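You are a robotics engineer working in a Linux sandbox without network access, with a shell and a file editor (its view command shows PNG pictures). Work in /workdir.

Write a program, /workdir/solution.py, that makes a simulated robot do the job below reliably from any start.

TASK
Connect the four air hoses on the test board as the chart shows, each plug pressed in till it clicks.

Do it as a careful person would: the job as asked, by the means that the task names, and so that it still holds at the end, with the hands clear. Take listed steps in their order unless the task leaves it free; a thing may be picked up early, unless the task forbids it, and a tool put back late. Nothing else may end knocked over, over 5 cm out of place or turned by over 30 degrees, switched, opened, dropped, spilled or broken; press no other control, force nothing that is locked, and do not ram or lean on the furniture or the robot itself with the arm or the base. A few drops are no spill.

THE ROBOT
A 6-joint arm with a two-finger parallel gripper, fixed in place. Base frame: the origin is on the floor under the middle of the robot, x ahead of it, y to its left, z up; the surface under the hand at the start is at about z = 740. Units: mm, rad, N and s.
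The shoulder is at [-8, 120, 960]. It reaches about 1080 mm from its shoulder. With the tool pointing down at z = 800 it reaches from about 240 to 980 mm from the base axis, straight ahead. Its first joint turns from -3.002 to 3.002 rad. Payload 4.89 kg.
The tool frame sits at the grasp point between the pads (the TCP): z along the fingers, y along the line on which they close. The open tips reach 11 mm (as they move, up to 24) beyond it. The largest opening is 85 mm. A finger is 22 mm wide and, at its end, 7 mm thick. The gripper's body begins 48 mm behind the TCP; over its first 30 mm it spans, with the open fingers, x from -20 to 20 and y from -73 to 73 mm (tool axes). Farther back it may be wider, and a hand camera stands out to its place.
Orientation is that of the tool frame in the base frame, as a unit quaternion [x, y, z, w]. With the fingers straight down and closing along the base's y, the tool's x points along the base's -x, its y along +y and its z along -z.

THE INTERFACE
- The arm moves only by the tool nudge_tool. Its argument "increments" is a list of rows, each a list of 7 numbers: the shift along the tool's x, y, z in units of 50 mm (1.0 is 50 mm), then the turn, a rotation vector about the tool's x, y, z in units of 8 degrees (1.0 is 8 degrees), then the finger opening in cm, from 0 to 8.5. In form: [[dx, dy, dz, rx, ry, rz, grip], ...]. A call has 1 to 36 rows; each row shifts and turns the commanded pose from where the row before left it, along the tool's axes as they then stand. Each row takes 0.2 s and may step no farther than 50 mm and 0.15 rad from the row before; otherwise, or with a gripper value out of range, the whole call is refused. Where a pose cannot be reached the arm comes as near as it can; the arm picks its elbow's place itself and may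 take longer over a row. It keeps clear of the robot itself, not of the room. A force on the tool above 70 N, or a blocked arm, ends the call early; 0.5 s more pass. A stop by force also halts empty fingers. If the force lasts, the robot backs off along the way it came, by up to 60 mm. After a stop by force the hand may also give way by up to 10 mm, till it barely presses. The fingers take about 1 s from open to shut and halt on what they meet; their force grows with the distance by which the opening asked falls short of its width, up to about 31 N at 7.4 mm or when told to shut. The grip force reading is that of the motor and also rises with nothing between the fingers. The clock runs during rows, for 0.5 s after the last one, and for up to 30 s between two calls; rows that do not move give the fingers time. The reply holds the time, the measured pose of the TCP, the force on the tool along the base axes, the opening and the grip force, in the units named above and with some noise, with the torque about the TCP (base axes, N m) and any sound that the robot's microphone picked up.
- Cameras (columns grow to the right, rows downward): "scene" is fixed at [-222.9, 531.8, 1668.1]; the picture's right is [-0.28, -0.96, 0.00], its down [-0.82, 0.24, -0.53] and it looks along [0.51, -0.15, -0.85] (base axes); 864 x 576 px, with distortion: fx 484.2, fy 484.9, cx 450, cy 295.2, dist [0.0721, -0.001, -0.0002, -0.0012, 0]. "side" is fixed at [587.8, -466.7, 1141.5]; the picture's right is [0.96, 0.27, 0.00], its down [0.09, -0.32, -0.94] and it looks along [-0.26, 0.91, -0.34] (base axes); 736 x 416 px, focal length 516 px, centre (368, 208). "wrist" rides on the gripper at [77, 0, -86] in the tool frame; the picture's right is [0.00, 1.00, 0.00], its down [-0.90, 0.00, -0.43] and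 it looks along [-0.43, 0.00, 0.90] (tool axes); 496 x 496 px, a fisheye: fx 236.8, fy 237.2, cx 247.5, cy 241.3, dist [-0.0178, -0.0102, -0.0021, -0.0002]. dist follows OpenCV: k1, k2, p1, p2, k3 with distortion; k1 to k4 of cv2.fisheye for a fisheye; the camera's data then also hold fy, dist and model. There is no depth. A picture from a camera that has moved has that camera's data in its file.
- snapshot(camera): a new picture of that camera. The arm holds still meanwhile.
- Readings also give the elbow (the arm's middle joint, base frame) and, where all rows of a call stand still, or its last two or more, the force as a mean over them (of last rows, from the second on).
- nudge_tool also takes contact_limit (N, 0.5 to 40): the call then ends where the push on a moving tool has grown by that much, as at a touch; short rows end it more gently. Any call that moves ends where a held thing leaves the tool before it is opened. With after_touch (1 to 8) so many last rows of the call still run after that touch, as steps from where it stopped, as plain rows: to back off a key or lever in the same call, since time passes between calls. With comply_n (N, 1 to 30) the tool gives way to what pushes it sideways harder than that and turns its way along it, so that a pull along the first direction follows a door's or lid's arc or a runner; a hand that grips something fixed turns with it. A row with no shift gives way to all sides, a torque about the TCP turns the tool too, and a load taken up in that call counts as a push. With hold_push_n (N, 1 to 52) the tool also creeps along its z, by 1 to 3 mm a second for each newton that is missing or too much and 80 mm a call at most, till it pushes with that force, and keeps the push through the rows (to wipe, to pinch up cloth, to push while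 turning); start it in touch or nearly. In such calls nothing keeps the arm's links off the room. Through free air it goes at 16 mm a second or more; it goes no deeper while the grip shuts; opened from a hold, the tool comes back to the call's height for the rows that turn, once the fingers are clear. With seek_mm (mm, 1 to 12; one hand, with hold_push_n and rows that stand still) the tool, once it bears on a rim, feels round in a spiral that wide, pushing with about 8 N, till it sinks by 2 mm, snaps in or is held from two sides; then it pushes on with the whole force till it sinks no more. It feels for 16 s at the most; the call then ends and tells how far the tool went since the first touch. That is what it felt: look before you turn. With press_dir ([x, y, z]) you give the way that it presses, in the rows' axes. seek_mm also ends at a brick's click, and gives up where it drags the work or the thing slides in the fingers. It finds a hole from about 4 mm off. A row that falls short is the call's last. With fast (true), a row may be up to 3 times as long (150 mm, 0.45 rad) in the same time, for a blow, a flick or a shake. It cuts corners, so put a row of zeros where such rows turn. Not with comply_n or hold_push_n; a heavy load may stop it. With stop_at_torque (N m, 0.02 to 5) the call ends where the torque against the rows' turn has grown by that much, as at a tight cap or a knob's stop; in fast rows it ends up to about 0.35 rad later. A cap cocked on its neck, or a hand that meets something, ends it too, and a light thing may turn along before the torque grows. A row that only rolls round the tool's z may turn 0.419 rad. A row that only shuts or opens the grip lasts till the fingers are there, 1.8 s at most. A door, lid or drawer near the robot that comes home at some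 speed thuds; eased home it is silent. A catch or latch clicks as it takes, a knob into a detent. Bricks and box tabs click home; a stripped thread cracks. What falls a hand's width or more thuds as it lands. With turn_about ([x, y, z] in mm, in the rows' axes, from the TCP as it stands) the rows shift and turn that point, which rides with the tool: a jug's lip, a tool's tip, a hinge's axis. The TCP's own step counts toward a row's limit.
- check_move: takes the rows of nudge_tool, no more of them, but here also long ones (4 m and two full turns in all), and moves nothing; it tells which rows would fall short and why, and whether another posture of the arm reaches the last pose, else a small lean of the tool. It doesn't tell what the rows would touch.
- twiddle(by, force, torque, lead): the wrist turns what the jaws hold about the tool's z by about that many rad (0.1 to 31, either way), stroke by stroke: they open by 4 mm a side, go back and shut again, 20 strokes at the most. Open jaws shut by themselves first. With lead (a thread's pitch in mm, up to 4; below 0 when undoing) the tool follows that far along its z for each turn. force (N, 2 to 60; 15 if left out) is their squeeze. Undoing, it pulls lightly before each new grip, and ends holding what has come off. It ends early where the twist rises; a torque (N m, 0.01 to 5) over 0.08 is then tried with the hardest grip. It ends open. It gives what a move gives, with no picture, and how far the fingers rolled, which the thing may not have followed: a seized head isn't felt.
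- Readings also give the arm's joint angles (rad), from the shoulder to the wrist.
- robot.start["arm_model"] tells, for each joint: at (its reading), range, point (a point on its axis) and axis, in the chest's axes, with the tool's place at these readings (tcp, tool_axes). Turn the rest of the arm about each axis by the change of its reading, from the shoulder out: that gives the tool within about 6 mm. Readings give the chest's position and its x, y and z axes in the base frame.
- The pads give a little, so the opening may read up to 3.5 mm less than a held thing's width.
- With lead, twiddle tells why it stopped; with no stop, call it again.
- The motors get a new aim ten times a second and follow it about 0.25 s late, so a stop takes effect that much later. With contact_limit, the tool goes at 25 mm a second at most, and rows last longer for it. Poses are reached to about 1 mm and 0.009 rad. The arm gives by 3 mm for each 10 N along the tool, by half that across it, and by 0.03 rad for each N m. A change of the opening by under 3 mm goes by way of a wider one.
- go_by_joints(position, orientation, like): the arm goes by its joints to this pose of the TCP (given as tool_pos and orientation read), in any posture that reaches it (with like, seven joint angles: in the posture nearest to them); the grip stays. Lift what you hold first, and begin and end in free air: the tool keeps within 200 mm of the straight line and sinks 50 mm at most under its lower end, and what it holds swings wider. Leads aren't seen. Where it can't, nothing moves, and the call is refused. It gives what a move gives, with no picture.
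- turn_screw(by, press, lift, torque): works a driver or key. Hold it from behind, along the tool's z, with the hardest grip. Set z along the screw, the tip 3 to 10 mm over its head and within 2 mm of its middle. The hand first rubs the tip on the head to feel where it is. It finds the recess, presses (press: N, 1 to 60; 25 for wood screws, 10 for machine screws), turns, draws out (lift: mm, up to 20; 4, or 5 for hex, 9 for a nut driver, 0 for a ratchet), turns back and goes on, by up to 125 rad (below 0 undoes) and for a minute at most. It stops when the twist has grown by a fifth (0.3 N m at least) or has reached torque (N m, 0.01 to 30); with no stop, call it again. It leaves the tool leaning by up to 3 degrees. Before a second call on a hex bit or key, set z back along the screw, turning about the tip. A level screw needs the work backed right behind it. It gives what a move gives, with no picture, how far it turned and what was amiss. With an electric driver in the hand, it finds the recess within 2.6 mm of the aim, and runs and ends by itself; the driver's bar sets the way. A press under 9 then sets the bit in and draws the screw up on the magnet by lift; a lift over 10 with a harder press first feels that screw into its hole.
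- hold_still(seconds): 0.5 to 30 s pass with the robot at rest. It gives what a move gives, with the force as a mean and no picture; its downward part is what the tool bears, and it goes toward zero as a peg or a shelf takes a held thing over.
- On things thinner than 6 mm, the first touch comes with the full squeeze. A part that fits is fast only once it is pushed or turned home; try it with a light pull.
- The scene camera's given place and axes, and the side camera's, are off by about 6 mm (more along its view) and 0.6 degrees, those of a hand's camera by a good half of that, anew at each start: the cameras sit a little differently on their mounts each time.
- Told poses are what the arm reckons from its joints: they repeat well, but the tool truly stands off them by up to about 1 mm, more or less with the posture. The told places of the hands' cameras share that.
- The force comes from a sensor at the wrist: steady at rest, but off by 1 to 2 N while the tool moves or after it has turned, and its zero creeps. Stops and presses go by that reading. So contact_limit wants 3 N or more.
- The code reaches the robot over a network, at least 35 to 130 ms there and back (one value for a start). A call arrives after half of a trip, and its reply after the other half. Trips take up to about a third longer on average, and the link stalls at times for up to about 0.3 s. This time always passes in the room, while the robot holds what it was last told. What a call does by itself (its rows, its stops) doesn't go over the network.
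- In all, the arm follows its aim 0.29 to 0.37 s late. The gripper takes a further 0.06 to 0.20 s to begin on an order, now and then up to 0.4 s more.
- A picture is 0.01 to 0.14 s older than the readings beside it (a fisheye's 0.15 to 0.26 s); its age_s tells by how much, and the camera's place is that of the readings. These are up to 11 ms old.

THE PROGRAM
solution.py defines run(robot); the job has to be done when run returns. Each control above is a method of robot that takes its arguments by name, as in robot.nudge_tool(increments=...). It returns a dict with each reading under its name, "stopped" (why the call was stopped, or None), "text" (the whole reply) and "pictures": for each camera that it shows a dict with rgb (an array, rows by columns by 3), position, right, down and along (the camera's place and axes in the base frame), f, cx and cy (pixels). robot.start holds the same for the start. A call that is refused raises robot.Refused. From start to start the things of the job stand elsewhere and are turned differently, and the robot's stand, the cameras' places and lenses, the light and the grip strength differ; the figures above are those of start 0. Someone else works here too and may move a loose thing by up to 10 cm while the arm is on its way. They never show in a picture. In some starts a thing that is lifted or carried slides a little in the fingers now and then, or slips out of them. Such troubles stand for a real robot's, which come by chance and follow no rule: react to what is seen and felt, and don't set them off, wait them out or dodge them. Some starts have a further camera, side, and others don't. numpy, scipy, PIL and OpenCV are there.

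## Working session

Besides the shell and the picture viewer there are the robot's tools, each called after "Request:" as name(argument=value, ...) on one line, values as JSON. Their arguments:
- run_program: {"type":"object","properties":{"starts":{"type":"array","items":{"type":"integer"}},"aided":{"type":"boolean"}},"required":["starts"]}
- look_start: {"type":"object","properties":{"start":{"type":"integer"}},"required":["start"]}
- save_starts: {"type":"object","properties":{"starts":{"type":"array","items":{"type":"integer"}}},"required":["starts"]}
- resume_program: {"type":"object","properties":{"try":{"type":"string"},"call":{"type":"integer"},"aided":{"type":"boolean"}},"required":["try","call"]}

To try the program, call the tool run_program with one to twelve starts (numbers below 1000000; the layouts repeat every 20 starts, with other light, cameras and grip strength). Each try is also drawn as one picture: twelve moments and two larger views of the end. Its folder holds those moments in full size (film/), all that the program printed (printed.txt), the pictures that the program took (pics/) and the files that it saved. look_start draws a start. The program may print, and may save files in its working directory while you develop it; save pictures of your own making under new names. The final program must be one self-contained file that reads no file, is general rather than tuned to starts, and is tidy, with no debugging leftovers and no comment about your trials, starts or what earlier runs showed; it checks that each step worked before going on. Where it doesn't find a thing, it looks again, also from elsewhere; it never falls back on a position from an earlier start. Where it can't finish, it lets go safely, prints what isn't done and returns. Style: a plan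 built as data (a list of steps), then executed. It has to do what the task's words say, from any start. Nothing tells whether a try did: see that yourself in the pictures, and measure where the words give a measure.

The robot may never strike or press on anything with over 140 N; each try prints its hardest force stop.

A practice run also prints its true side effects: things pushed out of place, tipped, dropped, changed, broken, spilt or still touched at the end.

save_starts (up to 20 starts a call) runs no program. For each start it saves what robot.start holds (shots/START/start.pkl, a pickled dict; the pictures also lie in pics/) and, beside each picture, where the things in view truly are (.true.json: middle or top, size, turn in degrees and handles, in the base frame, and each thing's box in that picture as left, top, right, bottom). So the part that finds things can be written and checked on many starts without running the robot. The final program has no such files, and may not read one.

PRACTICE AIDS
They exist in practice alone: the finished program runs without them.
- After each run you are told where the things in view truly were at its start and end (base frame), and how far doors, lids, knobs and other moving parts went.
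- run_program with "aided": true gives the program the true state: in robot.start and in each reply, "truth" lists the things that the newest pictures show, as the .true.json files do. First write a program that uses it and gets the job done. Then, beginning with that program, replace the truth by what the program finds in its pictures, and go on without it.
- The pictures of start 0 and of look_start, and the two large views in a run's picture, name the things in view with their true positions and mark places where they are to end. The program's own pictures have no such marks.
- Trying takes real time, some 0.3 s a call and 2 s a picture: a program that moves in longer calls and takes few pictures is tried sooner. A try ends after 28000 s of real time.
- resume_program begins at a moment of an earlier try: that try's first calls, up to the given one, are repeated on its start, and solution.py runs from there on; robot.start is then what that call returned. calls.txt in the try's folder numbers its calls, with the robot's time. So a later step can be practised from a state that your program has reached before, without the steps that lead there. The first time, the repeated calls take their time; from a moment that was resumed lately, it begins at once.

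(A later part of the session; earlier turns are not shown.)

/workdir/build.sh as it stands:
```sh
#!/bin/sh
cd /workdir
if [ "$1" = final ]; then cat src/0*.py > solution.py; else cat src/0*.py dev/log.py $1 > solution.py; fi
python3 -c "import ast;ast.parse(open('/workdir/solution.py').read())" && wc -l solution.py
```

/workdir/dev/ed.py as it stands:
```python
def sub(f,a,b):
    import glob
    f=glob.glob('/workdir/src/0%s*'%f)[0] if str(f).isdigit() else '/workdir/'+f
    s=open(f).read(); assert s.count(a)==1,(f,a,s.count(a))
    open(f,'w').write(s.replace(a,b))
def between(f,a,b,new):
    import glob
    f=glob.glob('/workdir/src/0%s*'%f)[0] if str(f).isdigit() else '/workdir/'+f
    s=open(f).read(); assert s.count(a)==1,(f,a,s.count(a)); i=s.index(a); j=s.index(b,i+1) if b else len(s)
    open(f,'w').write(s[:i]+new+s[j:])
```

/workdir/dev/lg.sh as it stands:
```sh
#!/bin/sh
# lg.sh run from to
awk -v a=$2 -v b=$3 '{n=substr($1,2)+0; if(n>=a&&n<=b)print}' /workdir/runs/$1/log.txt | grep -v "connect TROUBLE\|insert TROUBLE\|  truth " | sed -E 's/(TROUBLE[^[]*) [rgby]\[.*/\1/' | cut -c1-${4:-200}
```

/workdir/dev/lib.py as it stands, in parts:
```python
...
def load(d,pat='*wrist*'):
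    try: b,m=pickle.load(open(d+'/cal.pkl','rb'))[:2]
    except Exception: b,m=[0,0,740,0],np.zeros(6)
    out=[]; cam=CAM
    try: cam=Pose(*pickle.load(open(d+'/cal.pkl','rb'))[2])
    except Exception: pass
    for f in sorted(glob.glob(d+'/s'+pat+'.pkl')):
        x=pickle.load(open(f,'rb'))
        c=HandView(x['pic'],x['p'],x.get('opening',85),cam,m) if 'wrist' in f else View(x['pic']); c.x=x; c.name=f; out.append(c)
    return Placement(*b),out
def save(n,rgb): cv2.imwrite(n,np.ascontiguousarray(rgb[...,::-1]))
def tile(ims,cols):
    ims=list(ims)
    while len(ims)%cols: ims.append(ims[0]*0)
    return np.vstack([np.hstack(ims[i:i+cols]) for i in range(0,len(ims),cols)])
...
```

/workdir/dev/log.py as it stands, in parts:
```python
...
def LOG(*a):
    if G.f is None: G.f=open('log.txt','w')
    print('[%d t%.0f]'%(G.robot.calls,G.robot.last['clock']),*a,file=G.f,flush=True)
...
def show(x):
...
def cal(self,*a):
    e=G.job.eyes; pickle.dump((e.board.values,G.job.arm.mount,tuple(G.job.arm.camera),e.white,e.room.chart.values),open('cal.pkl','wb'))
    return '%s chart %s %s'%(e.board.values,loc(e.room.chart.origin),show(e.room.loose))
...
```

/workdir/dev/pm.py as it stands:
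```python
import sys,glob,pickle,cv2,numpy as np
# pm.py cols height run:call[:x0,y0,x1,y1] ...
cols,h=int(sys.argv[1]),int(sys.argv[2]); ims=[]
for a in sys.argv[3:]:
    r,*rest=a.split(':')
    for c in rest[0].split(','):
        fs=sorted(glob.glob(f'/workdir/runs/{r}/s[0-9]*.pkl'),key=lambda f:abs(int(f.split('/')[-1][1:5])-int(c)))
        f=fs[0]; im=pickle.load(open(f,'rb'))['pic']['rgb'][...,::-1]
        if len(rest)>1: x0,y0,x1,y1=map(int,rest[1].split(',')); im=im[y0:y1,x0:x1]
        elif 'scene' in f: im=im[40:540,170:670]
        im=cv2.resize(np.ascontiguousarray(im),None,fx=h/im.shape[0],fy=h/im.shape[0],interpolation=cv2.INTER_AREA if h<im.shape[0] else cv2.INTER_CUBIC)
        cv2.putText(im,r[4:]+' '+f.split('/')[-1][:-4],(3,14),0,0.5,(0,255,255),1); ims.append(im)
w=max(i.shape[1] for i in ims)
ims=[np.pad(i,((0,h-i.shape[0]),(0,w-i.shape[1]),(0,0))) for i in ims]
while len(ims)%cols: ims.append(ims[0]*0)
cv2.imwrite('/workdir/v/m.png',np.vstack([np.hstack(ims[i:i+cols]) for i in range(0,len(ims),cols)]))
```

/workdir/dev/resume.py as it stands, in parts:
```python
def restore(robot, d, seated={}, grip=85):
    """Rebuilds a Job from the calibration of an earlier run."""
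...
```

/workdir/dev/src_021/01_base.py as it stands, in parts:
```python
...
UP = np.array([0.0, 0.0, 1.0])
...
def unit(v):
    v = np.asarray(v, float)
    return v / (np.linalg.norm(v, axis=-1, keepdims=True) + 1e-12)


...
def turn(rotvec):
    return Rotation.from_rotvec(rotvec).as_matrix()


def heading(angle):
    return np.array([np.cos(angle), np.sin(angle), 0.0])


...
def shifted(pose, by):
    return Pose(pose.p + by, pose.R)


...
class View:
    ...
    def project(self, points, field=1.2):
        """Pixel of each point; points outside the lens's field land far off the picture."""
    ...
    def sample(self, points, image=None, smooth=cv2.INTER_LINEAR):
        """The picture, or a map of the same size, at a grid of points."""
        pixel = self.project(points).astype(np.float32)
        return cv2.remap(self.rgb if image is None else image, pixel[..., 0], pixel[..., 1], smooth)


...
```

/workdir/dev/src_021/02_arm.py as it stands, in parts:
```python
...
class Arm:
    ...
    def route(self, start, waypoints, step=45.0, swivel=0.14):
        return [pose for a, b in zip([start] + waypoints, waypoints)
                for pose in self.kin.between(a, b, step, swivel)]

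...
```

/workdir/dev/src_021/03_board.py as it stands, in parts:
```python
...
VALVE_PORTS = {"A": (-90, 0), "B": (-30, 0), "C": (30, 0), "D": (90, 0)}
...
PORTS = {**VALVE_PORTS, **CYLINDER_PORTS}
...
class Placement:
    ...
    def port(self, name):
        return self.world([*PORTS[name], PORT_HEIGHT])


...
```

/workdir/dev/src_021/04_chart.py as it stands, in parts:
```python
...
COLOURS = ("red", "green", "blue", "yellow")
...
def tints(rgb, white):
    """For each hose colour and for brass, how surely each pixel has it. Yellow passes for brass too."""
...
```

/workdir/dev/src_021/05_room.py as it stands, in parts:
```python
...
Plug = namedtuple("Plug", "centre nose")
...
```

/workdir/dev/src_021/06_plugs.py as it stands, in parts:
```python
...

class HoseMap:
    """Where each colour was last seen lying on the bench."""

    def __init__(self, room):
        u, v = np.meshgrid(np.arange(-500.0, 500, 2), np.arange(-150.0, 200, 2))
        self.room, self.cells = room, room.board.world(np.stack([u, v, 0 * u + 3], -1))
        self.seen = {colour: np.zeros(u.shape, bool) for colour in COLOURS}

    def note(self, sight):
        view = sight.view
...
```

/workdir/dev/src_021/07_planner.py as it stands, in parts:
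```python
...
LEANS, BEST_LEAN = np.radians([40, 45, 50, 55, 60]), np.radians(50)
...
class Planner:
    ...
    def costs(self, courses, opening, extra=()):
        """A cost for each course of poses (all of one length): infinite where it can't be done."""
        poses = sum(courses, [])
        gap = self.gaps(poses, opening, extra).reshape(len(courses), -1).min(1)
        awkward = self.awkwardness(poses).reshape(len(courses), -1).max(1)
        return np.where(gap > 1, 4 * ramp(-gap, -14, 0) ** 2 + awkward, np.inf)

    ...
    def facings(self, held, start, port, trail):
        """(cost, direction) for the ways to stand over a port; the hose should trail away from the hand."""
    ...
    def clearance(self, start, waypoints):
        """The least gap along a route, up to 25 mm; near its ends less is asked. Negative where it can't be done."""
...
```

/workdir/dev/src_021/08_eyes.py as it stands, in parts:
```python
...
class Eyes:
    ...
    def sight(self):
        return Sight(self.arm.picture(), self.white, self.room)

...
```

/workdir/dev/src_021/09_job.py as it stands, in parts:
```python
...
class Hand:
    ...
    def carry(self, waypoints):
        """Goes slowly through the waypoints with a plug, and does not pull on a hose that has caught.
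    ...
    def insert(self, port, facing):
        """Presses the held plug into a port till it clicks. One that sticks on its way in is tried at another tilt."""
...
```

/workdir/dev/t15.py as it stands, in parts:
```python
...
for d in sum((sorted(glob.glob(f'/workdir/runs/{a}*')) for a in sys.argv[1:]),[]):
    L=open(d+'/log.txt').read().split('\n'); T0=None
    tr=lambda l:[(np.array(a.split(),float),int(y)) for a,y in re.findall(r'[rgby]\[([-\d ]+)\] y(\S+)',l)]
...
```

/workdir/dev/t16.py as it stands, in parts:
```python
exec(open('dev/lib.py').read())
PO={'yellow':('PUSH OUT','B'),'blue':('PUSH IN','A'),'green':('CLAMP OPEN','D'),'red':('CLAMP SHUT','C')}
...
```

View /workdir/runs/021_start22/film.png

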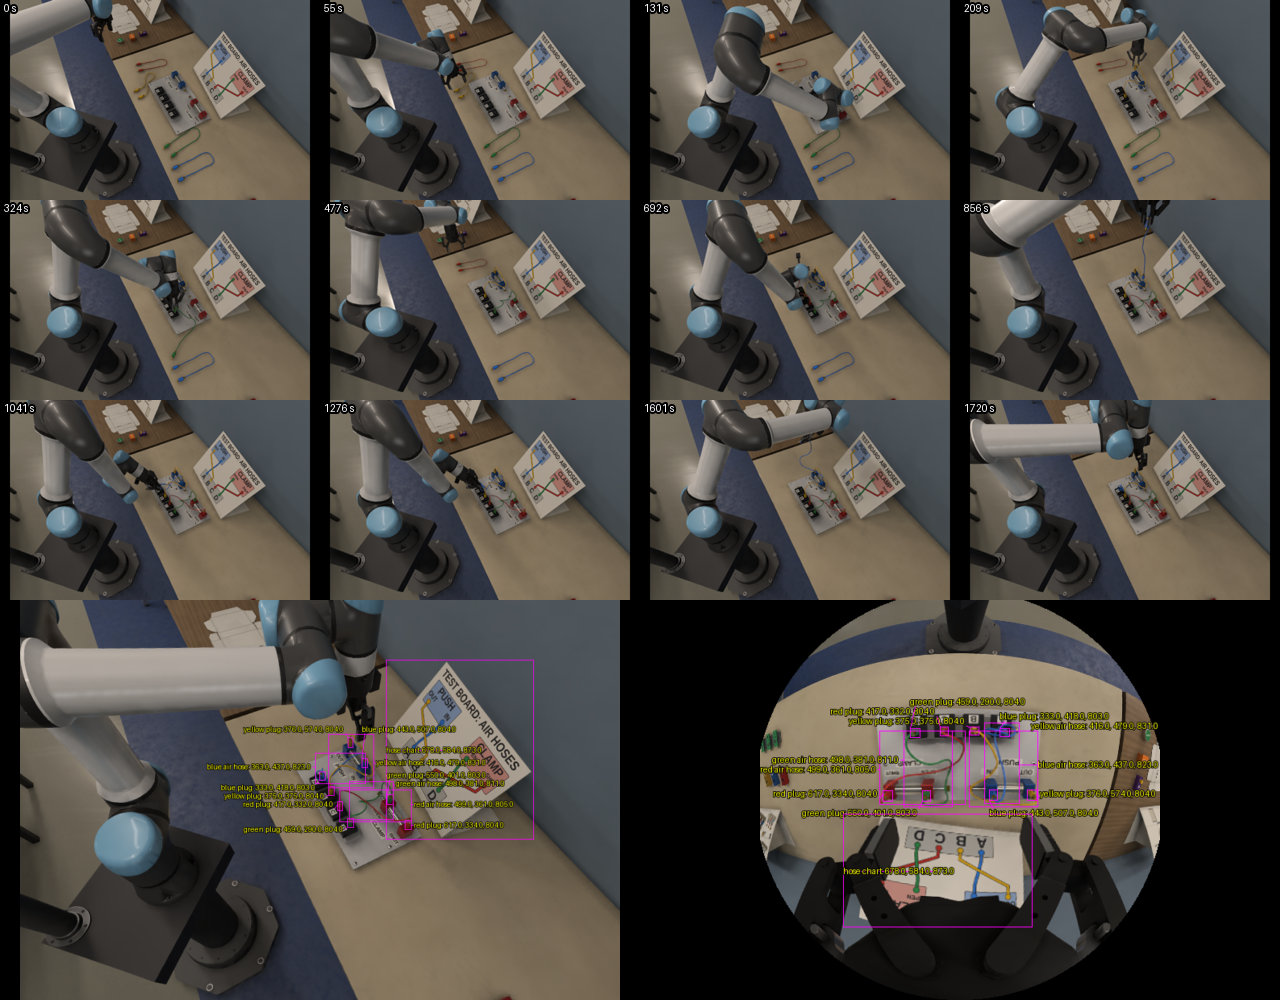

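```bash
cd /workdir && dev/lg.sh 021_start22 440 870 330 | grep -v '! press'
```

```text
[443 t953]     examine -> [Plug([-362.1  127.7    7. ] 178° p0.0), Around(0 plugs, 0 strands)] 
[445 t953]     feasible -> True cost 0.3 A
[445 t953]     take blue Plug([-362.1  127.7    7. ] 178° p0.0) Grasp(lean 50 open 34 cost 0.0 head 177)
[453 t972]      confirm -> Plug([-362.1  127.9    7. ] 179° p-0.7) from Plug([-362.1  127.7    7. ] 178° p0.0)
[454 t974]      lower -> 1.0 
[456 t979]      carry -> None F [ 0.  -0.3 -0.8] open 16.0
[456 t979]     take -> None Held([-3.1  0.  25. ] lean 50.0 skew 0.0) open 16.0
[456 t979]     plug_in blue A 54° None
[463 t1008]      carry -> None F [ 0.3 -0.   0. ] open 16.0
[464 t1008]     held: axial -0.2 side 0.5 skew -0.3 expect [-90.5   0.9  98.5] 
[479 t1030]        press -> 5.2  16.0:-0/0 14.2:2/1 12.3:1/1 11.5:0/1 10.5:2/1 9.5:3/0 8.9:4/1 6.8:4/1 6.1:5/1 5.5:7/1 5.2:8/2 | off [-0.2  0. ] open 16.0
[482 t1035]        press -> 2.7  4.8:10/1 4.2:12/1 2.7:13/2 | off [0.1 0.1] open 16.0
[492 t1050]        press -> -4.3  2.5:15/1 2.2:17/0 1.9:20/1 0.9:20/0 -0.1:20/1 -2.6:21/0 -3.6:21/2 -3.9:22/1 -4.1:24/1 -4.3:27/1 | off [-0.6  0. ] open 16.0
[510 t1077]        press -> 6.0  15.9:0/0 14.4:0/0 13.4:0/0 12.2:0/0 10.3:0/0 9.0:0/0 8.2:1/1 6.3:1/0 6.2:3/0 6.2:6/1 6.0:9/1 | off [0.1 0.2] open 16.0
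[512 t1080]        press -> 5.9  5.9:13/1 5.9:15/1 | off [-0.2  0.2] open 16.0
[525 t1100]        press -> -5.3  5.7:18/2 5.4:20/2 4.3:21/2 3.7:21/3 -3.1:14/3 -3.6:9/4 -3.9:10/1 -4.7:12/1 -5.2:15/1 -5.2:16/1 -5.2:21/2 -5.2:23/2 -5.3:26/2 | off [-3.2  0.2] open 16.0
[545 t1131]        press -> -1.9  16.3:0/0 14.3:1/0 13.2:1/0 11.4:0/0 10.2:0/0 9.5:0/0 7.7:0/0 6.7:0/0 4.9:0/1 3.8:0/1 3.1:1/1 1.5:3/2 1.3:3/1 0.5:5/1 -0.3:7/1 -1.9:8/1 | off [-0.8  0.3] open 16.0
[548 t1136]        press -> -2.4  -2.2:8/1 -2.3:11/1 -2.4:13/1 | off [-1.   0.1] open 16.0
[553 t1144]        press -> -3.6  -2.7:18/1 -3.0:19/1 -3.5:22/1 -3.6:24/2 -3.6:29/1 | off [-1.1  0.1] open 16.0
[565 t1173]     carry -> None F [-0.1  0.3  0.5] open 16.0
[566 t1175]     lower -> 0.9 
[568 t1178]    lay_down -> None {red:[], green:[], blue:[Plug([-340.   60.    7.] -162° p0.0)], yellow:[]}
[569 t1180]   connect blue 2
[572 t1185]     search -> [Plug([-325.9   65.4    8.4] -116° p-8.4)] crossed 0 
[579 t1201]     examine -> [Plug([-326.9   65.4    7. ] -116° p0.0), Around(0 plugs, 0 strands)] 
[581 t1201]     feasible -> True cost 0.2 A
[581 t1201]     take blue Plug([-326.9   65.4    7. ] -116° p0.0) Grasp(lean 50 open 34 cost 0.0 head -116)
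[587 t1215]      confirm -> Plug([-327.1   65.3    7. ] -116° p-0.7) from Plug([-326.9   65.4    7. ] -116° p0.0)
[588 t1218]      lower -> 0.6 
[590 t1222]      carry -> None F [ 0.1  0.  -0.5] open 16.0
[590 t1222]     take -> None Held([-2.7  0.  24.4] lean 50.0 skew 0.0) open 16.0
[590 t1222]     plug_in blue A 54° None
[596 t1249]      carry -> None F [0.8 0.1 0.2] open 16.0
[597 t1249]     held: axial 0.2 side 0.4 skew -0.3 expect [-90.5   0.5  98.1] 
[606 t1261]        press -> 14.3  16.7:0/0 16.0:4/1 15.2:6/1 14.3:7/1 | off [-0.1  0.5] open 16.0
[619 t1279]        press -> 11.8  17.0:-0/0 15.4:2/1 13.6:4/2 13.1:5/2 11.9:5/1 11.8:8/0 | off [0.1 1.2] open 16.0
[630 t1294]        press -> 14.0  16.9:0/0 15.7:3/1 14.8:6/1 14.0:9/2 | off [ 0.5 -1.2] open 16.0
[644 t1314]        press -> 10.5  16.0:0/0 14.0:0/0 13.3:1/1 12.0:2/1 10.9:2/1 10.7:5/0 10.5:8/0 | off [-0.6  0.3] open 16.0
[659 t1335]        press -> 9.5  16.2:0/0 14.4:0/0 13.2:0/0 12.4:0/0 10.5:0/0 9.8:1/0 9.6:5/1 9.5:8/0 | off [-0.1 -0.3] open 16.0
[673 t1355]        press -> 10.7  16.0:0/0 14.4:2/1 14.0:2/1 12.8:3/2 10.9:3/1 10.8:6/0 10.7:8/0 | off [0.2 0.3] open 16.0
[683 t1369]        press -> 13.5  16.5:0/0 14.7:3/1 13.7:3/1 14.3:7/1 13.5:9/2 | off [0.2 0.5] open 16.0
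[704 t1399]        press -> 2.4  16.4:-0/0 14.5:-0/0 13.7:1/0 13.2:3/1 13.1:4/2 11.9:4/2 11.6:7/3 7.0:1/1 6.9:3/0 5.8:5/0 3.9:3/0 3.6:4/1 2.9:6/1 2.4:8/1 | off [0.1 0.6] open 16.0
[707 t1404]        press -> 1.0  1.6:10/2 1.3:11/2 1.0:14/1 | off [-0.3  0.3] open 16.0
[714 t1415]        press -> -3.2  -0.2:15/1 -0.3:17/1 -0.7:19/1 -1.3:21/1 -2.7:21/0 -3.0:23/2 -3.2:26/1 | off [0.3 0.6] open 16.0
[736 t1448]        press -> -0.0  15.8:-0/0 13.7:0/0 12.8:0/0 11.8:0/0 10.7:0/0 8.4:0/0 7.6:-0/0 6.6:0/0 5.5:2/2 4.9:2/0 3.9:4/1 2.1:4/1 1.3:5/2 1.0:6/0 -0.0:9/2 | off [-0.7  0.2] open 16.0
[739 t1452]        press -> -1.1  -0.5:11/1 -0.8:13/1 -1.1:13/1 | off [-0.8  0.2] open 16.0
[746 t1463]        press -> -5.2  -2.3:14/1 -2.7:18/1 -3.1:20/1 -3.5:22/1 -4.0:22/1 -5.2:23/1 -5.2:26/2 | off [-0.8  0.3] open 16.0
[769 t1498]        press -> -0.8  15.9:-0/0 13.5:-0/0 12.5:0/0 10.8:0/0 9.6:0/0 8.7:0/1 7.8:0/0 5.5:-0/0 4.5:0/0 3.8:1/2 2.5:3/3 2.1:4/3 1.8:5/1 1.2:7/1 -0.5:7/1 -0.8:10/1 | off [-0.5  0.3] open 16.0
[771 t1501]        press -> -1.3  -1.0:13/2 -1.3:15/1 | off [-0.7  0.1] open 16.0
[776 t1509]        press -> -3.0  -1.7:18/1 -2.5:20/1 -2.7:23/1 -2.9:26/1 -3.0:28/2 | off [-1.   0.4] open 16.0
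[788 t1540]     carry -> None F [-0.3  0.   0.3] open 16.0
[789 t1542]     lower -> 0.6 
[791 t1545]    lay_down -> None {red:[], green:[], blue:[Plug([-360.  135.    7.] -178° p0.0)], yellow:[]}
[792 t1547]   connect blue 2
[795 t1553]     search -> [Plug([-332.1  135.4    7.7] -128° p-8.8)] crossed 0 
[802 t1569]     examine -> [Plug([-332.9  135.6    8.6] -128° p0.5), Around(0 plugs, 0 strands)] 
[804 t1569]     feasible -> True cost 0.2 A
[804 t1569]     take blue Plug([-332.9  135.6    8.6] -128° p0.5) Grasp(lean 50 open 34 cost 0.0 head -129)
[811 t1584]      confirm -> Plug([-333.2  135.6    8.5] -127° p-0.0) from Plug([-332.9  135.6    8.6] -128° p0.5)
[812 t1586]      lower -> 1.1 
[814 t1591]      carry -> None F [-0.1 -0.2 -0.5] open 13.9
[814 t1591]     take -> None Held([-3.   0.  24.1] lean 50.0 skew 0.0) open 13.9
[814 t1591]     plug_in blue A 54° None
[821 t1620]      carry -> None F [0.1 0.2 0.2] open 13.9
[822 t1620]     held: axial 0.0 side 0.5 skew 0.6 expect [-90.2   0.3  96. ] 
[838 t1644]        press -> 5.0  16.4:1/0 14.4:2/1 12.3:1/1 11.7:0/0 10.8:1/2 9.7:3/3 8.8:4/1 7.4:4/2 6.3:4/1 5.4:6/1 5.0:8/2 | off [-0.6  0.5] open 13.9
[841 t1648]        press -> 3.6  4.5:10/0 4.0:12/1 3.6:15/2 | off [-0.7  0.4] open 13.9
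[847 t1658]        press -> 1.9  3.4:15/1 2.6:18/1 2.5:20/0 2.2:23/1 2.2:26/2 1.9:28/0 | off [-1.2  0.6] open 13.9
[862 t1681]        press -> 5.8  16.3:1/0 14.1:0/0 13.1:0/0 12.3:0/0 11.0:2/3 9.7:3/2 8.7:5/2 8.3:5/0 6.5:4/1 6.3:6/2 5.8:7/1 | off [-0.8  0.8] open 13.9
[866 t1687]        press -> 3.3  4.9:9/3 4.4:12/1 4.1:13/0 3.3:15/1 | off [-1.1  0.6] open 13.9
[868 t1690]        press -> -0.1  1.5:15/0 -0.1:13/2 | off [-1.1  0.5] open 13.9
```

```bash
cd /workdir && ls runs/021_start22 | sed -n '/s04[4-9]/,$p' | tr '\n' ' '; python3 dev/pm.py 3 496 021_start22:464,556,597,779,822,557
```

```text
s0440_wrist_examine.pkl s0443_wrist_examine.pkl s0453_wrist_confirm.pkl s0464_wrist_insert.pkl s0556_wrist_trouble.pkl s0557_scene_trouble.pkl s0572_wrist_search.pkl s0575_wrist_examine.pkl s0579_wrist_examine.pkl s0587_wrist_confirm.pkl s0597_wrist_insert.pkl s0779_wrist_trouble.pkl s0780_scene_trouble.pkl s0795_wrist_search.pkl s0798_wrist_examine.pkl s0802_wrist_examine.pkl s0811_wrist_confirm.pkl s0822_wrist_insert.pkl s0872_scene_connect.pkl s0875_wrist_inspect.pkl s0878_wrist_inspect.pkl s0881_wrist_inspect.pkl s0884_wrist_inspect.pkl s0885_scene_inspect.pkl s0888_wrist_withdraw.pkl solution.py 
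```

View /workdir/v/m.png

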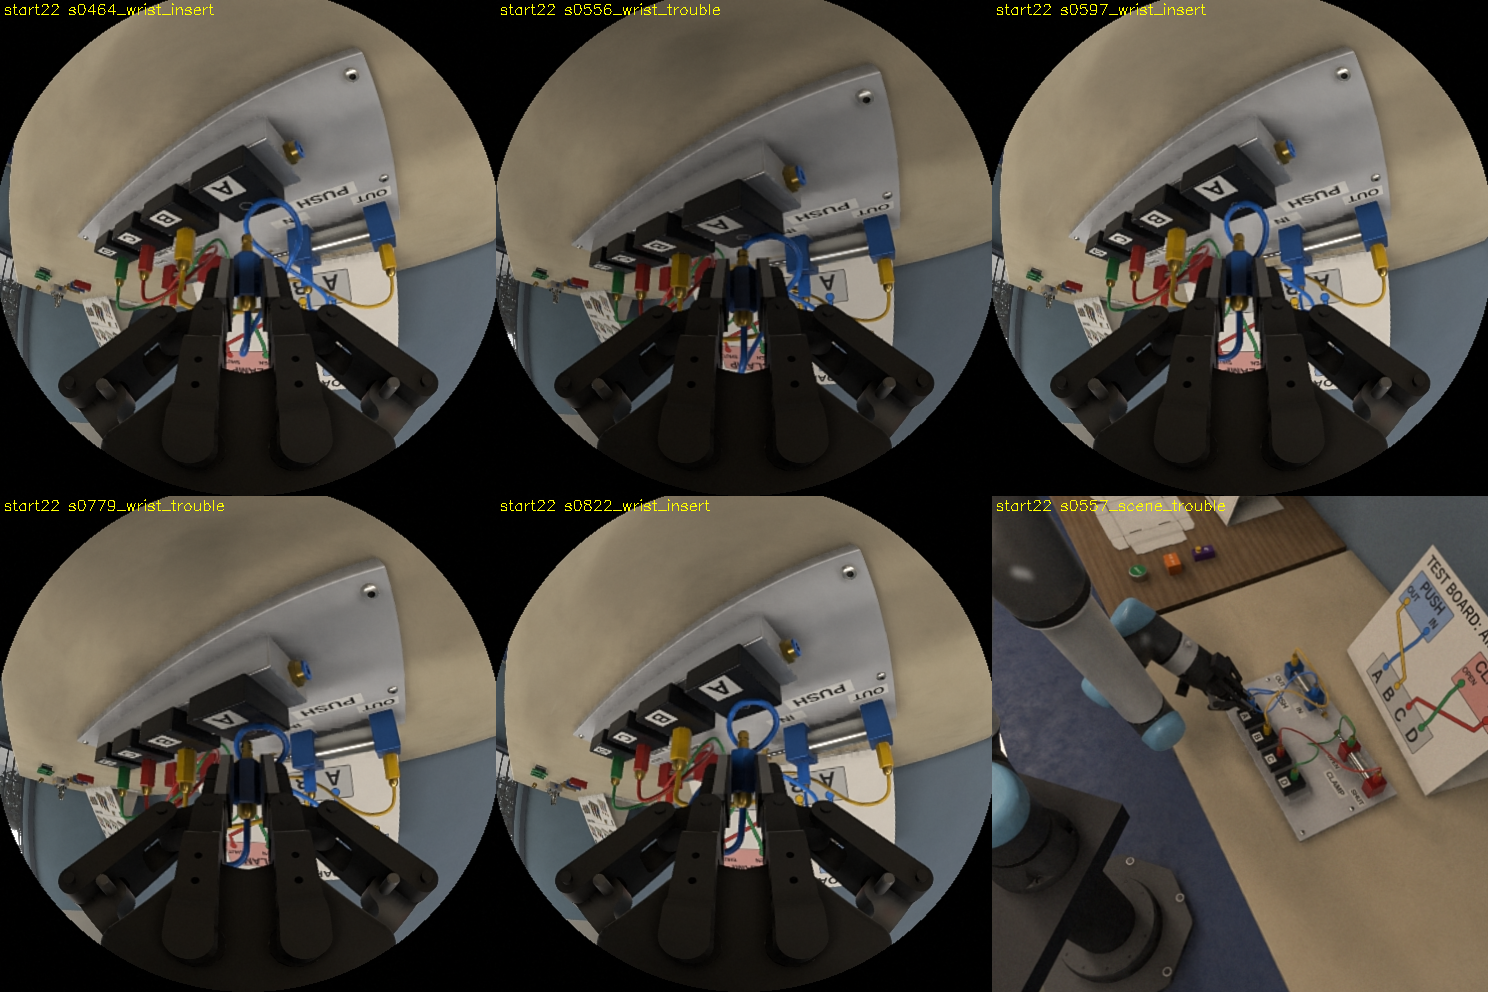

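```bash
cd /workdir && cat > dev/t17.py <<'EOF'
exec(open('dev/lib.py').read())
import re
rows=[]
for d in sorted(glob.glob('runs/021_*')+glob.glob('runs/018_*')+glob.glob('runs/013_*')+sum((glob.glob('runs/%s_*'%a) for a in sys.argv[1:]),[])):
    b,vs=load(d,'*wrist_insert'); c=pickle.load(open(d+'/cal.pkl','rb')); white=c[3]
    L=open(d+'/log.txt').read().split('\n')
    for v in vs:
        n=v.x['call']; i=next((i for i,l in enumerate(L) if l.startswith('[%d '%n) and 'held:' in l),None)
        if i is None: continue
        pl=[l for l in L[:i] if ' plug_in ' in l and 'TROUBLE' not in l]
        if not pl: continue
        w=pl[-1].split('plug_in ')[1].split(); col=w[0]; port=' '.join(w[1:-2]); facing=w[-2]
        calls=0; res='?'
        for l in L[i+1:]:
            if 'snap' in l: res='snap'; calls=int(l[1:].split()[0])-n; break
            if 'TROUBLE' in l: res='FAIL'; calls=int(l[1:].split()[0])-n; break
        t=tints(v.rgb,white); P=b.port(port)
        g=np.arange(-11,11.1,0.5); x,y=np.meshgrid(g,g); pts=P+np.stack([x,y,0*x+2],-1); m=np.hypot(x,y)<=10
        own='' if port in VALVE_PORTS else ('blue' if PORTS[port][0]<0 else 'red')
        s={k:float((v.sample(pts,t[k])[m]>0.5).sum()*0.25) for k in COLOURS if k!=own}
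        rows.append((d[5:],n,col,port,facing,res,calls,s,v,P))
pickle.dump([(r[:8]) for r in rows],open('/tmp/rows.pkl','wb'))
sel=[r for r in rows if r[6]>26 or max(r[7].values())>3]
for r in sel: print(*r[:7],{k[0]:round(x) for k,x in r[7].items() if x>0})
print(len(rows),'inserts; median calls',np.median([r[6] for r in rows]))
ims=[]
for r in sel[:48]:
    x,y=r[8].project(r[9]).round().astype(int); im=cv2.resize(r[8].rgb[y-45:y+75,x-60:x+60],(200,200),interpolation=cv2.INTER_CUBIC)
    cv2.putText(im,'%s %d %s %d'%(r[0].replace('start',''),r[1],r[5],r[6]),(2,12),0,0.42,(255,255,0),1); ims.append(im)
save('v/m.png',tile(ims,8))
EOF
python3 dev/t17.py
```

```text
013_start5 235 red C 175° snap 17 {'g': 52}
013_start5 321 blue A 175° snap 19 {'y': 51}
013_start7 319 yellow B -175° snap 34 {}
013_start7 377 yellow PUSH OUT -145° snap 60 {}
013_start7 751 red C 74° FAIL 123 {}
013_start9 40 yellow PUSH OUT -175° snap 47 {}
013_start9 822 red C 64° snap 32 {}
013_start9 973 blue PUSH IN -35° snap 56 {}
018_start0 413 red CLAMP SHUT -14° snap 32 {}
018_start0 539 blue PUSH IN 165° snap 53 {}
018_start10 268 red C 175° snap 19 {'g': 33}
018_start11 100 yellow PUSH OUT -14° snap 69 {}
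018_start13 272 red C 175° snap 20 {'g': 136}
018_start14 104 yellow B 165° FAIL 128 {}
018_start14 722 blue A 45° snap 103 {'b': 203}
018_start15 50 yellow PUSH OUT -144° snap 35 {}
018_start15 119 yellow B 145° snap 32 {}
018_start15 238 green D 135° FAIL 105 {}
018_start15 443 red C 175° snap 19 {'g': 15}
018_start15 560 blue PUSH IN 165° snap 32 {}
018_start16 403 red C 5° snap 17 {'y': 33}
018_start17 297 red C 174° snap 20 {'g': 18}
018_start17 405 blue PUSH IN -155° snap 31 {}
018_start18 282 red C 174° snap 19 {'g': 4}
018_start19 294 red C 175° snap 29 {'g': 10}
018_start19 410 blue PUSH IN -164° snap 32 {}
018_start9 270 red C 175° snap 26 {'g': 98}
018_start9 337 red CLAMP SHUT -154° FAIL 113 {}
018_start9 525 red CLAMP SHUT -154° FAIL 118 {'g': 19, 'y': 0}
018_start9 713 red C 65° FAIL 106 {'r': 270}
018_start9 870 red C 65° snap 32 {}
018_start9 1013 blue A 175° snap 30 {'y': 117}
018_start9 1148 red CLAMP SHUT -14° snap 31 {}
021_start21 78 yellow PUSH OUT -134° snap 29 {}
021_start21 196 yellow B -174° snap 60 {}
021_start21 402 red CLAMP SHUT -14° snap 30 {}
021_start21 476 red C 5° snap 19 {'y': 104}
021_start21 531 blue PUSH IN 165° snap 29 {}
021_start21 595 blue A 35° snap 20 {'y': 31}
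021_start22 266 red C 174° snap 19 {'g': 22}
021_start22 464 blue A 54° FAIL 91 {'b': 130}
021_start22 597 blue A 54° FAIL 181 {'b': 190}
021_start22 822 blue A 54° snap 46 {'b': 189}
021_start25 162 green CLAMP OPEN -14° snap 30 {}
021_start26 266 red C 175° snap 16 {'g': 108}
021_start26 429 blue A 65° snap 20 {'b': 116}
021_start27 422 blue PUSH IN -164° snap 32 {}
021_start27 485 blue A 75° snap 22 {'y': 19}
021_start28 319 red CLAMP SHUT -165° snap 20 {'g': 74}
021_start29 279 red C 174° snap 19 {'g': 45}
021_start29 388 blue A 174° snap 101 {'y': 69}
021_start32 99 yellow B 145° snap 34 {}
021_start32 169 green D -14° snap 33 {}
021_start32 236 green CLAMP OPEN -154° snap 33 {}
021_start32 307 red C 175° snap 20 {'g': 77}
021_start34 51 yellow B 175° snap 29 {}
021_start34 113 yellow PUSH OUT -34° snap 72 {}
021_start34 364 red C 175° snap 19 {'g': 58}
021_start35 272 red C 175° snap 19 {'g': 24}
021_start36 369 red C 5° snap 40 {'y': 34}
021_start36 498 blue A 55° snap 18 {'b': 30}
239 inserts; median calls 20.0
```

View /workdir/v/m.png

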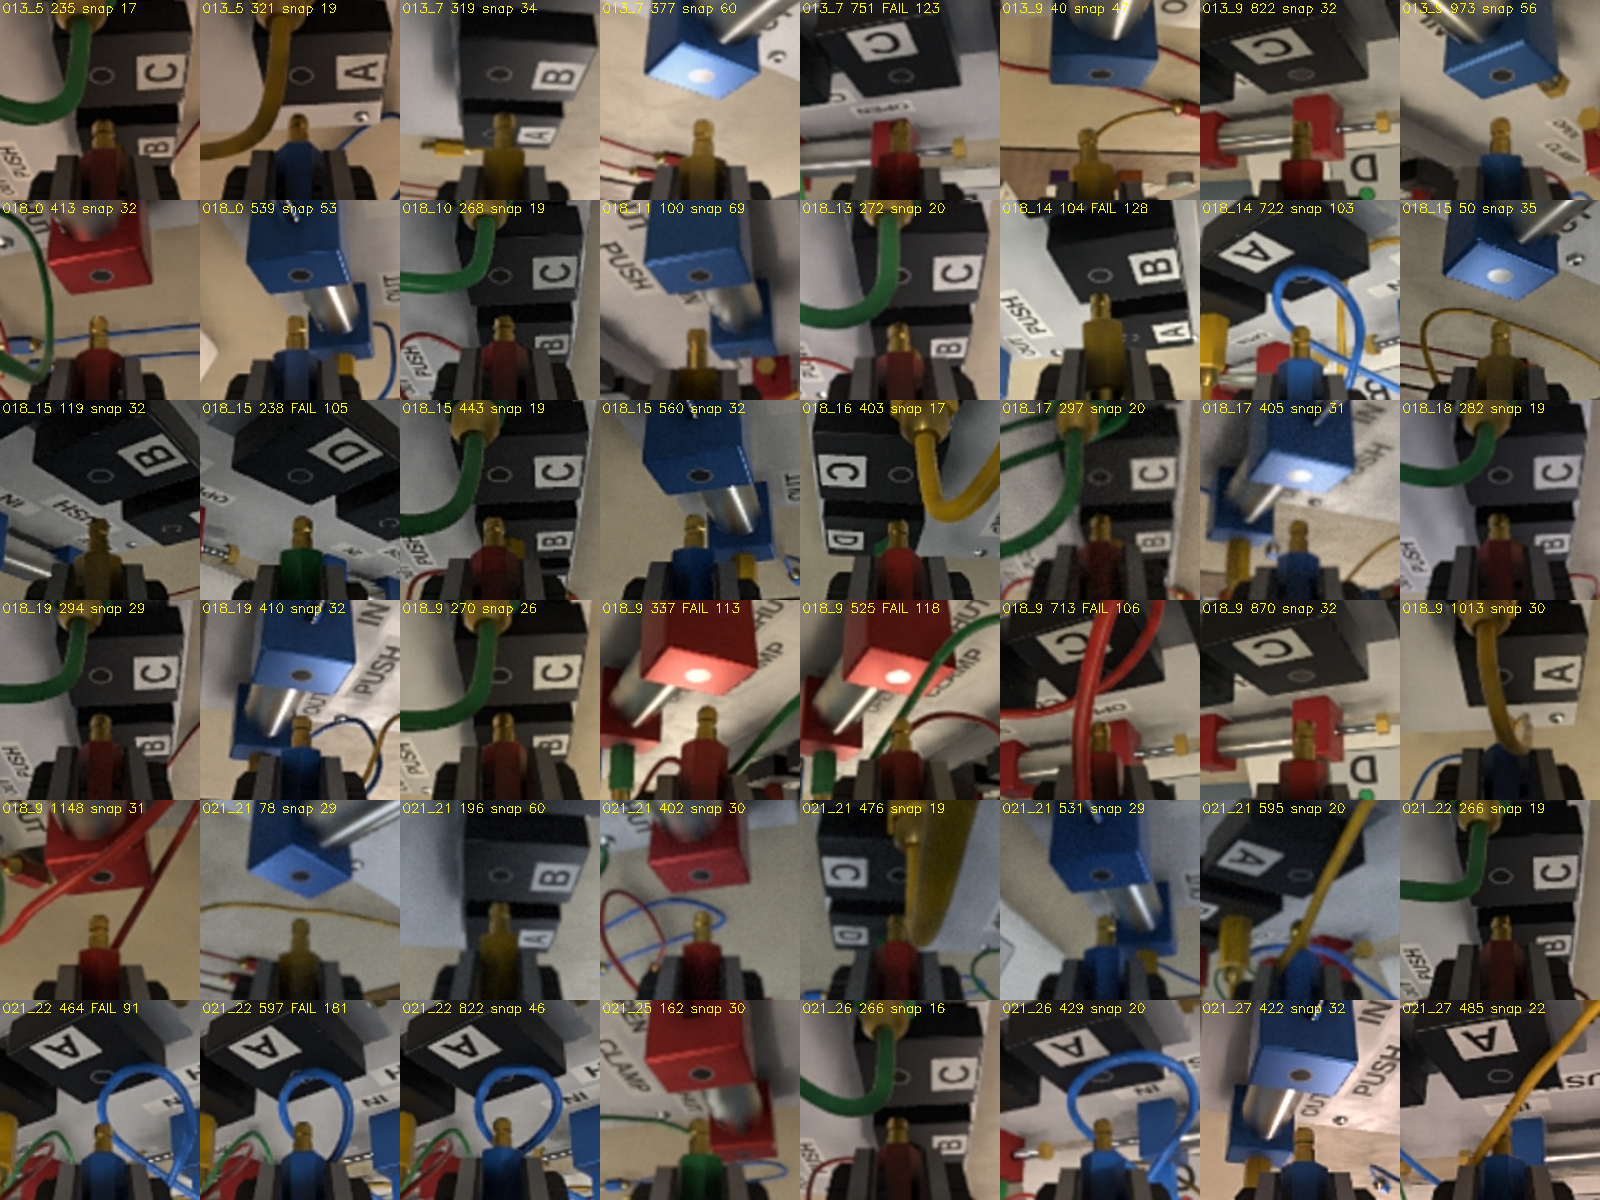

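```bash
cd /workdir && cat dev/resume.py; ls dev; sed -n '455,468p' runs/021_start22/calls.txt | cut -c1-160; python3 - <<'EOF'
import pickle,collections
R=pickle.load(open('/tmp/rows.pkl','rb'))
for port,col in (('A','blue'),('PUSH IN','blue'),('C','red'),('D','green')):
    print(port,[(r[0][:3]+r[0][9:],r[4],r[6],round(r[7].get(col,0))) for r in R if r[3]==port])
EOF
```

```text
def restore(robot, d, seated={}, grip=85):
    """Rebuilds a Job from the calibration of an earlier run."""
    c=pickle.load(open(f'/workdir/runs/{d}/cal.pkl','rb')); now=robot.start
    st=pickle.load(open('/workdir/shots/%d/start.pkl'%(int(d.split('start')[1])%20),'rb'))
    class R:
        start=st; Refused=robot.Refused
        def __getattr__(s,n): return getattr(robot,n)
    job=Job(R()); arm,e=job.arm,job.eyes
    arm.camera=Pose(*c[2]); arm.mount=c[1]; arm.grip=grip; arm.wait(); arm.aim=arm.pose
    e.board=Placement(*c[0]); e.white=c[3]; e.room=Room(e.board,Placement(*c[4]),arm.kin); e.hoses=HoseMap(e.room); e.planner=Planner(e.room,e.hoses,arm)
    job.room,job.planner,job.hand=e.room,e.planner,Hand(arm,e)
    job.ports={'yellow':('PUSH OUT','B'),'blue':('PUSH IN','A'),'green':('CLAMP OPEN','D'),'red':('CLAMP SHUT','C')}; job.order=['yellow','green','red','blue']
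    job.room.seated.update(seated)
    for p in seated: job.hand.facings[p]=e.board.v
    return job
b0.pkl
base0.py
boards.pkl
cam0.py
e1.py
e10.py
e11.py
e2.py
e3.py
e4.py
e5.py
e6.py
e7.py
e8.py
e9.py
ed.py
lg.sh
lib.py
log.py
m1.py
m2.py
m3.py
m4.py
m5.py
m6.py
m7.py
m8.py
m9.py
mont.py
pm.py
resume.py
seat.py
sol_013.py
sol_018.py
src_018
src_021
src_v1
sum.py
t1.py
t10.py
t11.py
t12.py
t13.py
t14.py
t15.py
t16.py
t17.py
t2.py
t3.py
t4.py
t5.py
t6.py
t7.py
t8.py
t9.py
t9b.py
th.py
top.py
tp.py
455 976.0 s nudge_tool
456 978.8 s nudge_tool
457 978.9 s check_move
458 989.0 s nudge_tool
459 991.6 s nudge_tool
460 994.2 s nudge_tool
461 996.9 s nudge_tool
462 999.7 s nudge_tool
463 1007.9 s nudge_tool
464 1008.0 s snapshot
465 1009.8 s nudge_tool
466 1011.0 s nudge_tool
467 1012.1 s nudge_tool
468 1013.2 s hold_still
A [('0135', '175°', 19, 0), ('0136', '175°', 20, 0), ('0137', '34°', 21, 0), ('0139', '74°', 20, 0), ('0180', '55°', 20, 0), ('01810', '35°', 17, 0), ('01811', '75°', 21, 0), ('01813', '55°', 17, 0), ('01814', '45°', 103, 203), ('01815', '65°', 20, 0), ('01816', '55°', 20, 0), ('01817', '74°', 20, 0), ('01818', '54°', 20, 0), ('01819', '75°', 21, 0), ('0183', '55°', 18, 0), ('0189', '175°', 30, 0), ('02121', '35°', 20, 0), ('02122', '54°', 91, 130), ('02122', '54°', 181, 190), ('02122', '54°', 46, 189), ('02124', '175°', 20, 0), ('02125', '35°', 20, 0), ('02126', '65°', 20, 116), ('02127', '75°', 22, 0), ('02128', '64°', 17, 0), ('02129', '174°', 101, 0), ('02132', '55°', 20, 0), ('02134', '45°', 20, 0), ('02135', '65°', 20, 0), ('02136', '55°', 18, 30)]
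PUSH IN [('0135', '-54°', 20, 0), ('0136', '-54°', 20, 0), ('0137', '-155°', 20, 0), ('0139', '-35°', 56, 0), ('0180', '165°', 53, 0), ('01810', '165°', 21, 0), ('01811', '-154°', 20, 0), ('01813', '165°', 20, 0), ('01814', '165°', 20, 0), ('01815', '165°', 32, 0), ('01816', '165°', 20, 0), ('01817', '-155°', 31, 0), ('01818', '164°', 19, 0), ('01819', '-164°', 32, 0), ('0183', '155°', 20, 0), ('0189', '-44°', 20, 0), ('02121', '165°', 29, 0), ('02122', '164°', 20, 0), ('02124', '-24°', 20, 0), ('02125', '165°', 21, 0), ('02126', '-164°', 19, 0), ('02127', '-164°', 32, 0), ('02128', '164°', 20, 0), ('02129', '-45°', 20, 0), ('02132', '165°', 20, 0), ('02134', '165°', 19, 0), ('02135', '165°', 20, 0), ('02136', '165°', 20, 0)]
C [('0135', '175°', 17, 0), ('0136', '105°', 20, 0), ('0136', '115°', 20, 0), ('0137', '74°', 123, 0), ('0137', '74°', 21, 0), ('0139', '64°', 32, 0), ('0180', '15°', 19, 0), ('01810', '175°', 19, 0), ('01811', '175°', 20, 0), ('01813', '175°', 20, 0), ('01814', '15°', 21, 0), ('01815', '175°', 19, 0), ('01816', '5°', 17, 0), ('01817', '174°', 20, 0), ('01818', '174°', 19, 0), ('01819', '175°', 29, 0), ('0183', '65°', 21, 0), ('0189', '175°', 26, 0), ('0189', '65°', 106, 270), ('0189', '65°', 32, 0), ('0189', '65°', 20, 0), ('02121', '5°', 19, 0), ('02122', '174°', 19, 0), ('02124', '105°', 19, 0), ('02125', '175°', 19, 0), ('02126', '175°', 16, 0), ('02127', '105°', 18, 0), ('02128', '114°', 18, 0), ('02129', '174°', 19, 0), ('02132', '175°', 20, 0), ('02134', '175°', 19, 0), ('02135', '175°', 19, 0), ('02136', '5°', 40, 0)]
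D [('0135', '135°', 16, 0), ('0136', '-14°', 20, 0), ('0137', '104°', 21, 0), ('0180', '155°', 19, 0), ('01810', '135°', 20, 0), ('01811', '95°', 21, 0), ('01813', '155°', 19, 0), ('01814', '145°', 19, 0), ('01815', '135°', 105, 0), ('01815', '135°', 19, 0), ('01816', '165°', 19, 0), ('01817', '114°', 20, 0), ('01818', '134°', 19, 0), ('01819', '115°', 20, 0), ('0183', '135°', 16, 0), ('0189', '45°', 20, 0), ('02121', '-14°', 16, 0), ('02122', '-15°', 19, 0), ('02124', '65°', 21, 0), ('02125', '135°', 20, 0), ('02126', '105°', 17, 0), ('02127', '-14°', 20, 0), ('02128', '114°', 19, 0), ('02129', '44°', 21, 0), ('02132', '-14°', 33, 0), ('02134', '-14°', 20, 0), ('02135', '15°', 20, 0), ('02136', '-34°', 19, 0)]
```

```bash
cd /workdir && cat > /tmp/e1.py <<'EOF'
exec(open('/workdir/dev/ed.py').read())
sub(6,'''class HoseMap:
''','''def covers_mouth(sight, colour, port):
    """Whether the sight shows a hose of this colour across the mouth of a port."""
    x, y = np.meshgrid(np.arange(-9.0, 10), np.arange(-9.0, 10))
    seen = sight.view.sample(port + np.stack([x, y, 0 * x + 2], -1), sight.tint[colour] * ~sight.decoy[colour])
    return np.mean(seen > 0.5) > 0.2


class HoseMap:
''')
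EOF
python3 /tmp/e1.py && cat > dev/e12.py <<'EOF'
def run(robot):
    seated={'B':'yellow','PUSH OUT':'yellow','D':'green','CLAMP OPEN':'green','C':'red','CLAMP SHUT':'red','PUSH IN':'blue'}
    job=restore(robot,'021_start22',seated,0); hand,arm,b=job.hand,job.arm,job.room.board
    hand.colour='blue'; hand.held=Plug(np.array([-3.1,0,25.]),np.array([np.cos(BEST_LEAN),0,np.sin(BEST_LEAN)]))
    f0=b.R@heading(np.radians(54))
    LOG([(round(c,1),show(w)) for c,w in job.planner.facings(hand.held,arm.aim,'A',f0)])
    s=job.eyes.sight(); LOG('start',covers_mouth(s,'blue',b.port('A')))
    for a in (14,-16,94,54):
        f=b.R@heading(np.radians(a))
        try:
            hand.carry(hand.route(arm.aim,'blue',hand.held,'A',f,None))
            s=job.eyes.sight(); LOG(a,covers_mouth(s,'blue',b.port('A')))
        except Trouble as t: LOG(a,t)
EOF
./build.sh "dev/resume.py dev/e12.py"
```

```text
1847 solution.py
```

Request:
resume_program(try="021_start22", call=464)

```text
start 22: the program ran to its end; ended at 1080 s after 25 calls; force stops 0; side effects: al blue plug1 is still touched; picture: runs/022_start22/film.png
truly, at the start (base frame, mm): blue air hose middle [652.0, 72.0, 743.0]; blue plug middle [544.0, 13.0, 747.0], turned -47.0 degrees; blue plug middle [584.0, -31.0, 747.0], turned -47.0 degrees; yellow air hose middle [217.0, 479.0, 743.0]; yellow plug middle [173.0, 392.0, 747.0], turned -41.0 degrees; yellow plug middle [219.0, 353.0, 747.0], turned -41.0 degrees; red air hose middle [212.0, 652.0, 743.0]; red plug middle [97.0, 607.0, 747.0], turned -54.0 degrees; red plug middle [132.0, 558.0, 747.0], turned -54.0 degrees; green air hose middle [566.0, 181.0, 743.0]; green plug middle [469.0, 102.0, 747.0], turned -35.0 degrees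; green plug middle [519.0, 68.0, 747.0], turned -35.0 degrees
truly, at the end (base frame, mm): blue air hose middle [368.0, 447.0, 833.0]; blue plug middle [443.0, 507.0, 804.0], turned 30.0 degrees; blue plug middle [332.0, 418.0, 837.0], turned -20.0 degrees; yellow air hose middle [415.0, 478.0, 835.0]; yellow plug middle [376.0, 574.0, 804.0], turned -170.0 degrees; yellow plug middle [375.0, 375.0, 804.0], turned 71.0 degrees; red air hose middle [499.0, 361.0, 805.0]; red plug middle [417.0, 332.0, 804.0], turned 40.0 degrees; red plug middle [617.0, 334.0, 804.0], turned -129.0 degrees; green air hose middle [498.0, 381.0, 811.0]; green plug middle [459.0, 290.0, 804.0], turned -150.0 degrees; green plug middle [550.0, 401.0, 803.0], turned 129.0 degrees; hose chart middle [678.0, 584.0, 873.0], turned -54.0 degrees
```

```bash
cd /workdir && cat runs/022_start22/log.txt | cut -c1-400; python3 dev/pm.py 5 330 022_start22:$(ls runs/022_start22 | grep wrist | sed -E 's/s0*([0-9]+)_.*/\1/' | tr '\n' ',' | sed 's/,$//')
```

```text
[1 t1009] [(np.float64(0.0), '54°'), (np.float64(0.0), '44°'), (np.float64(0.1), '34°'), (np.float64(0.2), '24°'), (np.float64(0.3), '64°'), (np.float64(0.4), '14°'), (np.float64(0.7), '4°'), (np.float64(1.0), '-5°'), (np.float64(1.3), '-15°'), (np.float64(1.5), '74°'), (np.float64(1.7), '-25°'), (np.float64(2.1), '-35°'), (np.float64(2.6), '-45°'), (np.float64(5.2), '-55°'), (np.float64(5.5), '14
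[2 t1009] start True
[6 t1026]   carry -> None F [-0.1  0.5  0.1] open 16.0
[7 t1026] 14 True
[10 t1040]   carry -> None F [0.1 0.5 0.1] open 16.0
[11 t1040] -16 True
[19 t1063]   carry -> None F [-0.1 -0.4 -0.4] open 16.0
[20 t1063] 94 True
[24 t1079]   carry -> None F [0.1 0.3 0.4] open 16.0
[25 t1079] 54 True
```

View /workdir/v/m.png

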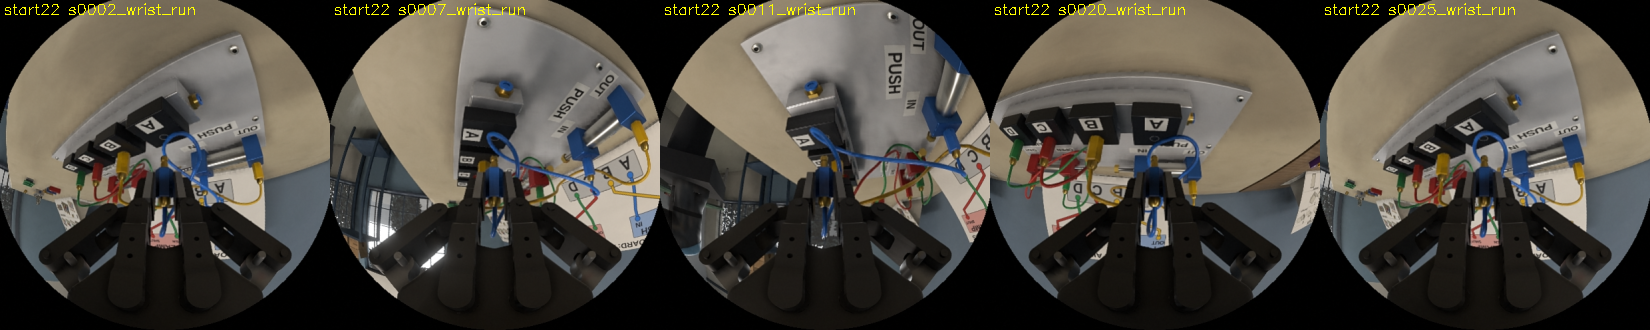

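```bash
cd /workdir && cat > dev/e12.py <<'EOF'
def run(robot):
    seated={'B':'yellow','PUSH OUT':'yellow','D':'green','CLAMP OPEN':'green','C':'red','CLAMP SHUT':'red','PUSH IN':'blue'}
    job=restore(robot,'021_start22',seated,0); hand,arm,b=job.hand,job.arm,job.room.board
    hand.colour='blue'; hand.held=Plug(np.array([-3.1,0,25.]),np.array([np.cos(BEST_LEAN),0,np.sin(BEST_LEAN)]))
    f0=b.R@heading(np.radians(54)); hover=arm.aim
    s=job.eyes.sight(); LOG('start',covers_mouth(s,'blue',b.port('A')))
    t=unit(b.port('PUSH IN')-b.port('A'))
    for a in (np.pi,1.3,0):
        w=55*turn(a*UP)@t
        wp=[shifted(hover,60*UP),shifted(hover,w+60*UP),shifted(hover,w-10*UP),shifted(hover,-10*UP)]
        LOG(a,job.planner.clearance(arm.aim,wp),job.planner.costs([wp],16))
        try:
            hand.carry(wp[:3]); job.eyes.sight(); hand.carry(wp[3:])
            s=job.eyes.sight(); LOG(a,covers_mouth(s,'blue',b.port('A')))
        except Trouble as e: LOG(a,e)
    hand.insert('A',f0)
EOF
./build.sh "dev/resume.py dev/e12.py"
```

```text
1850 solution.py
```

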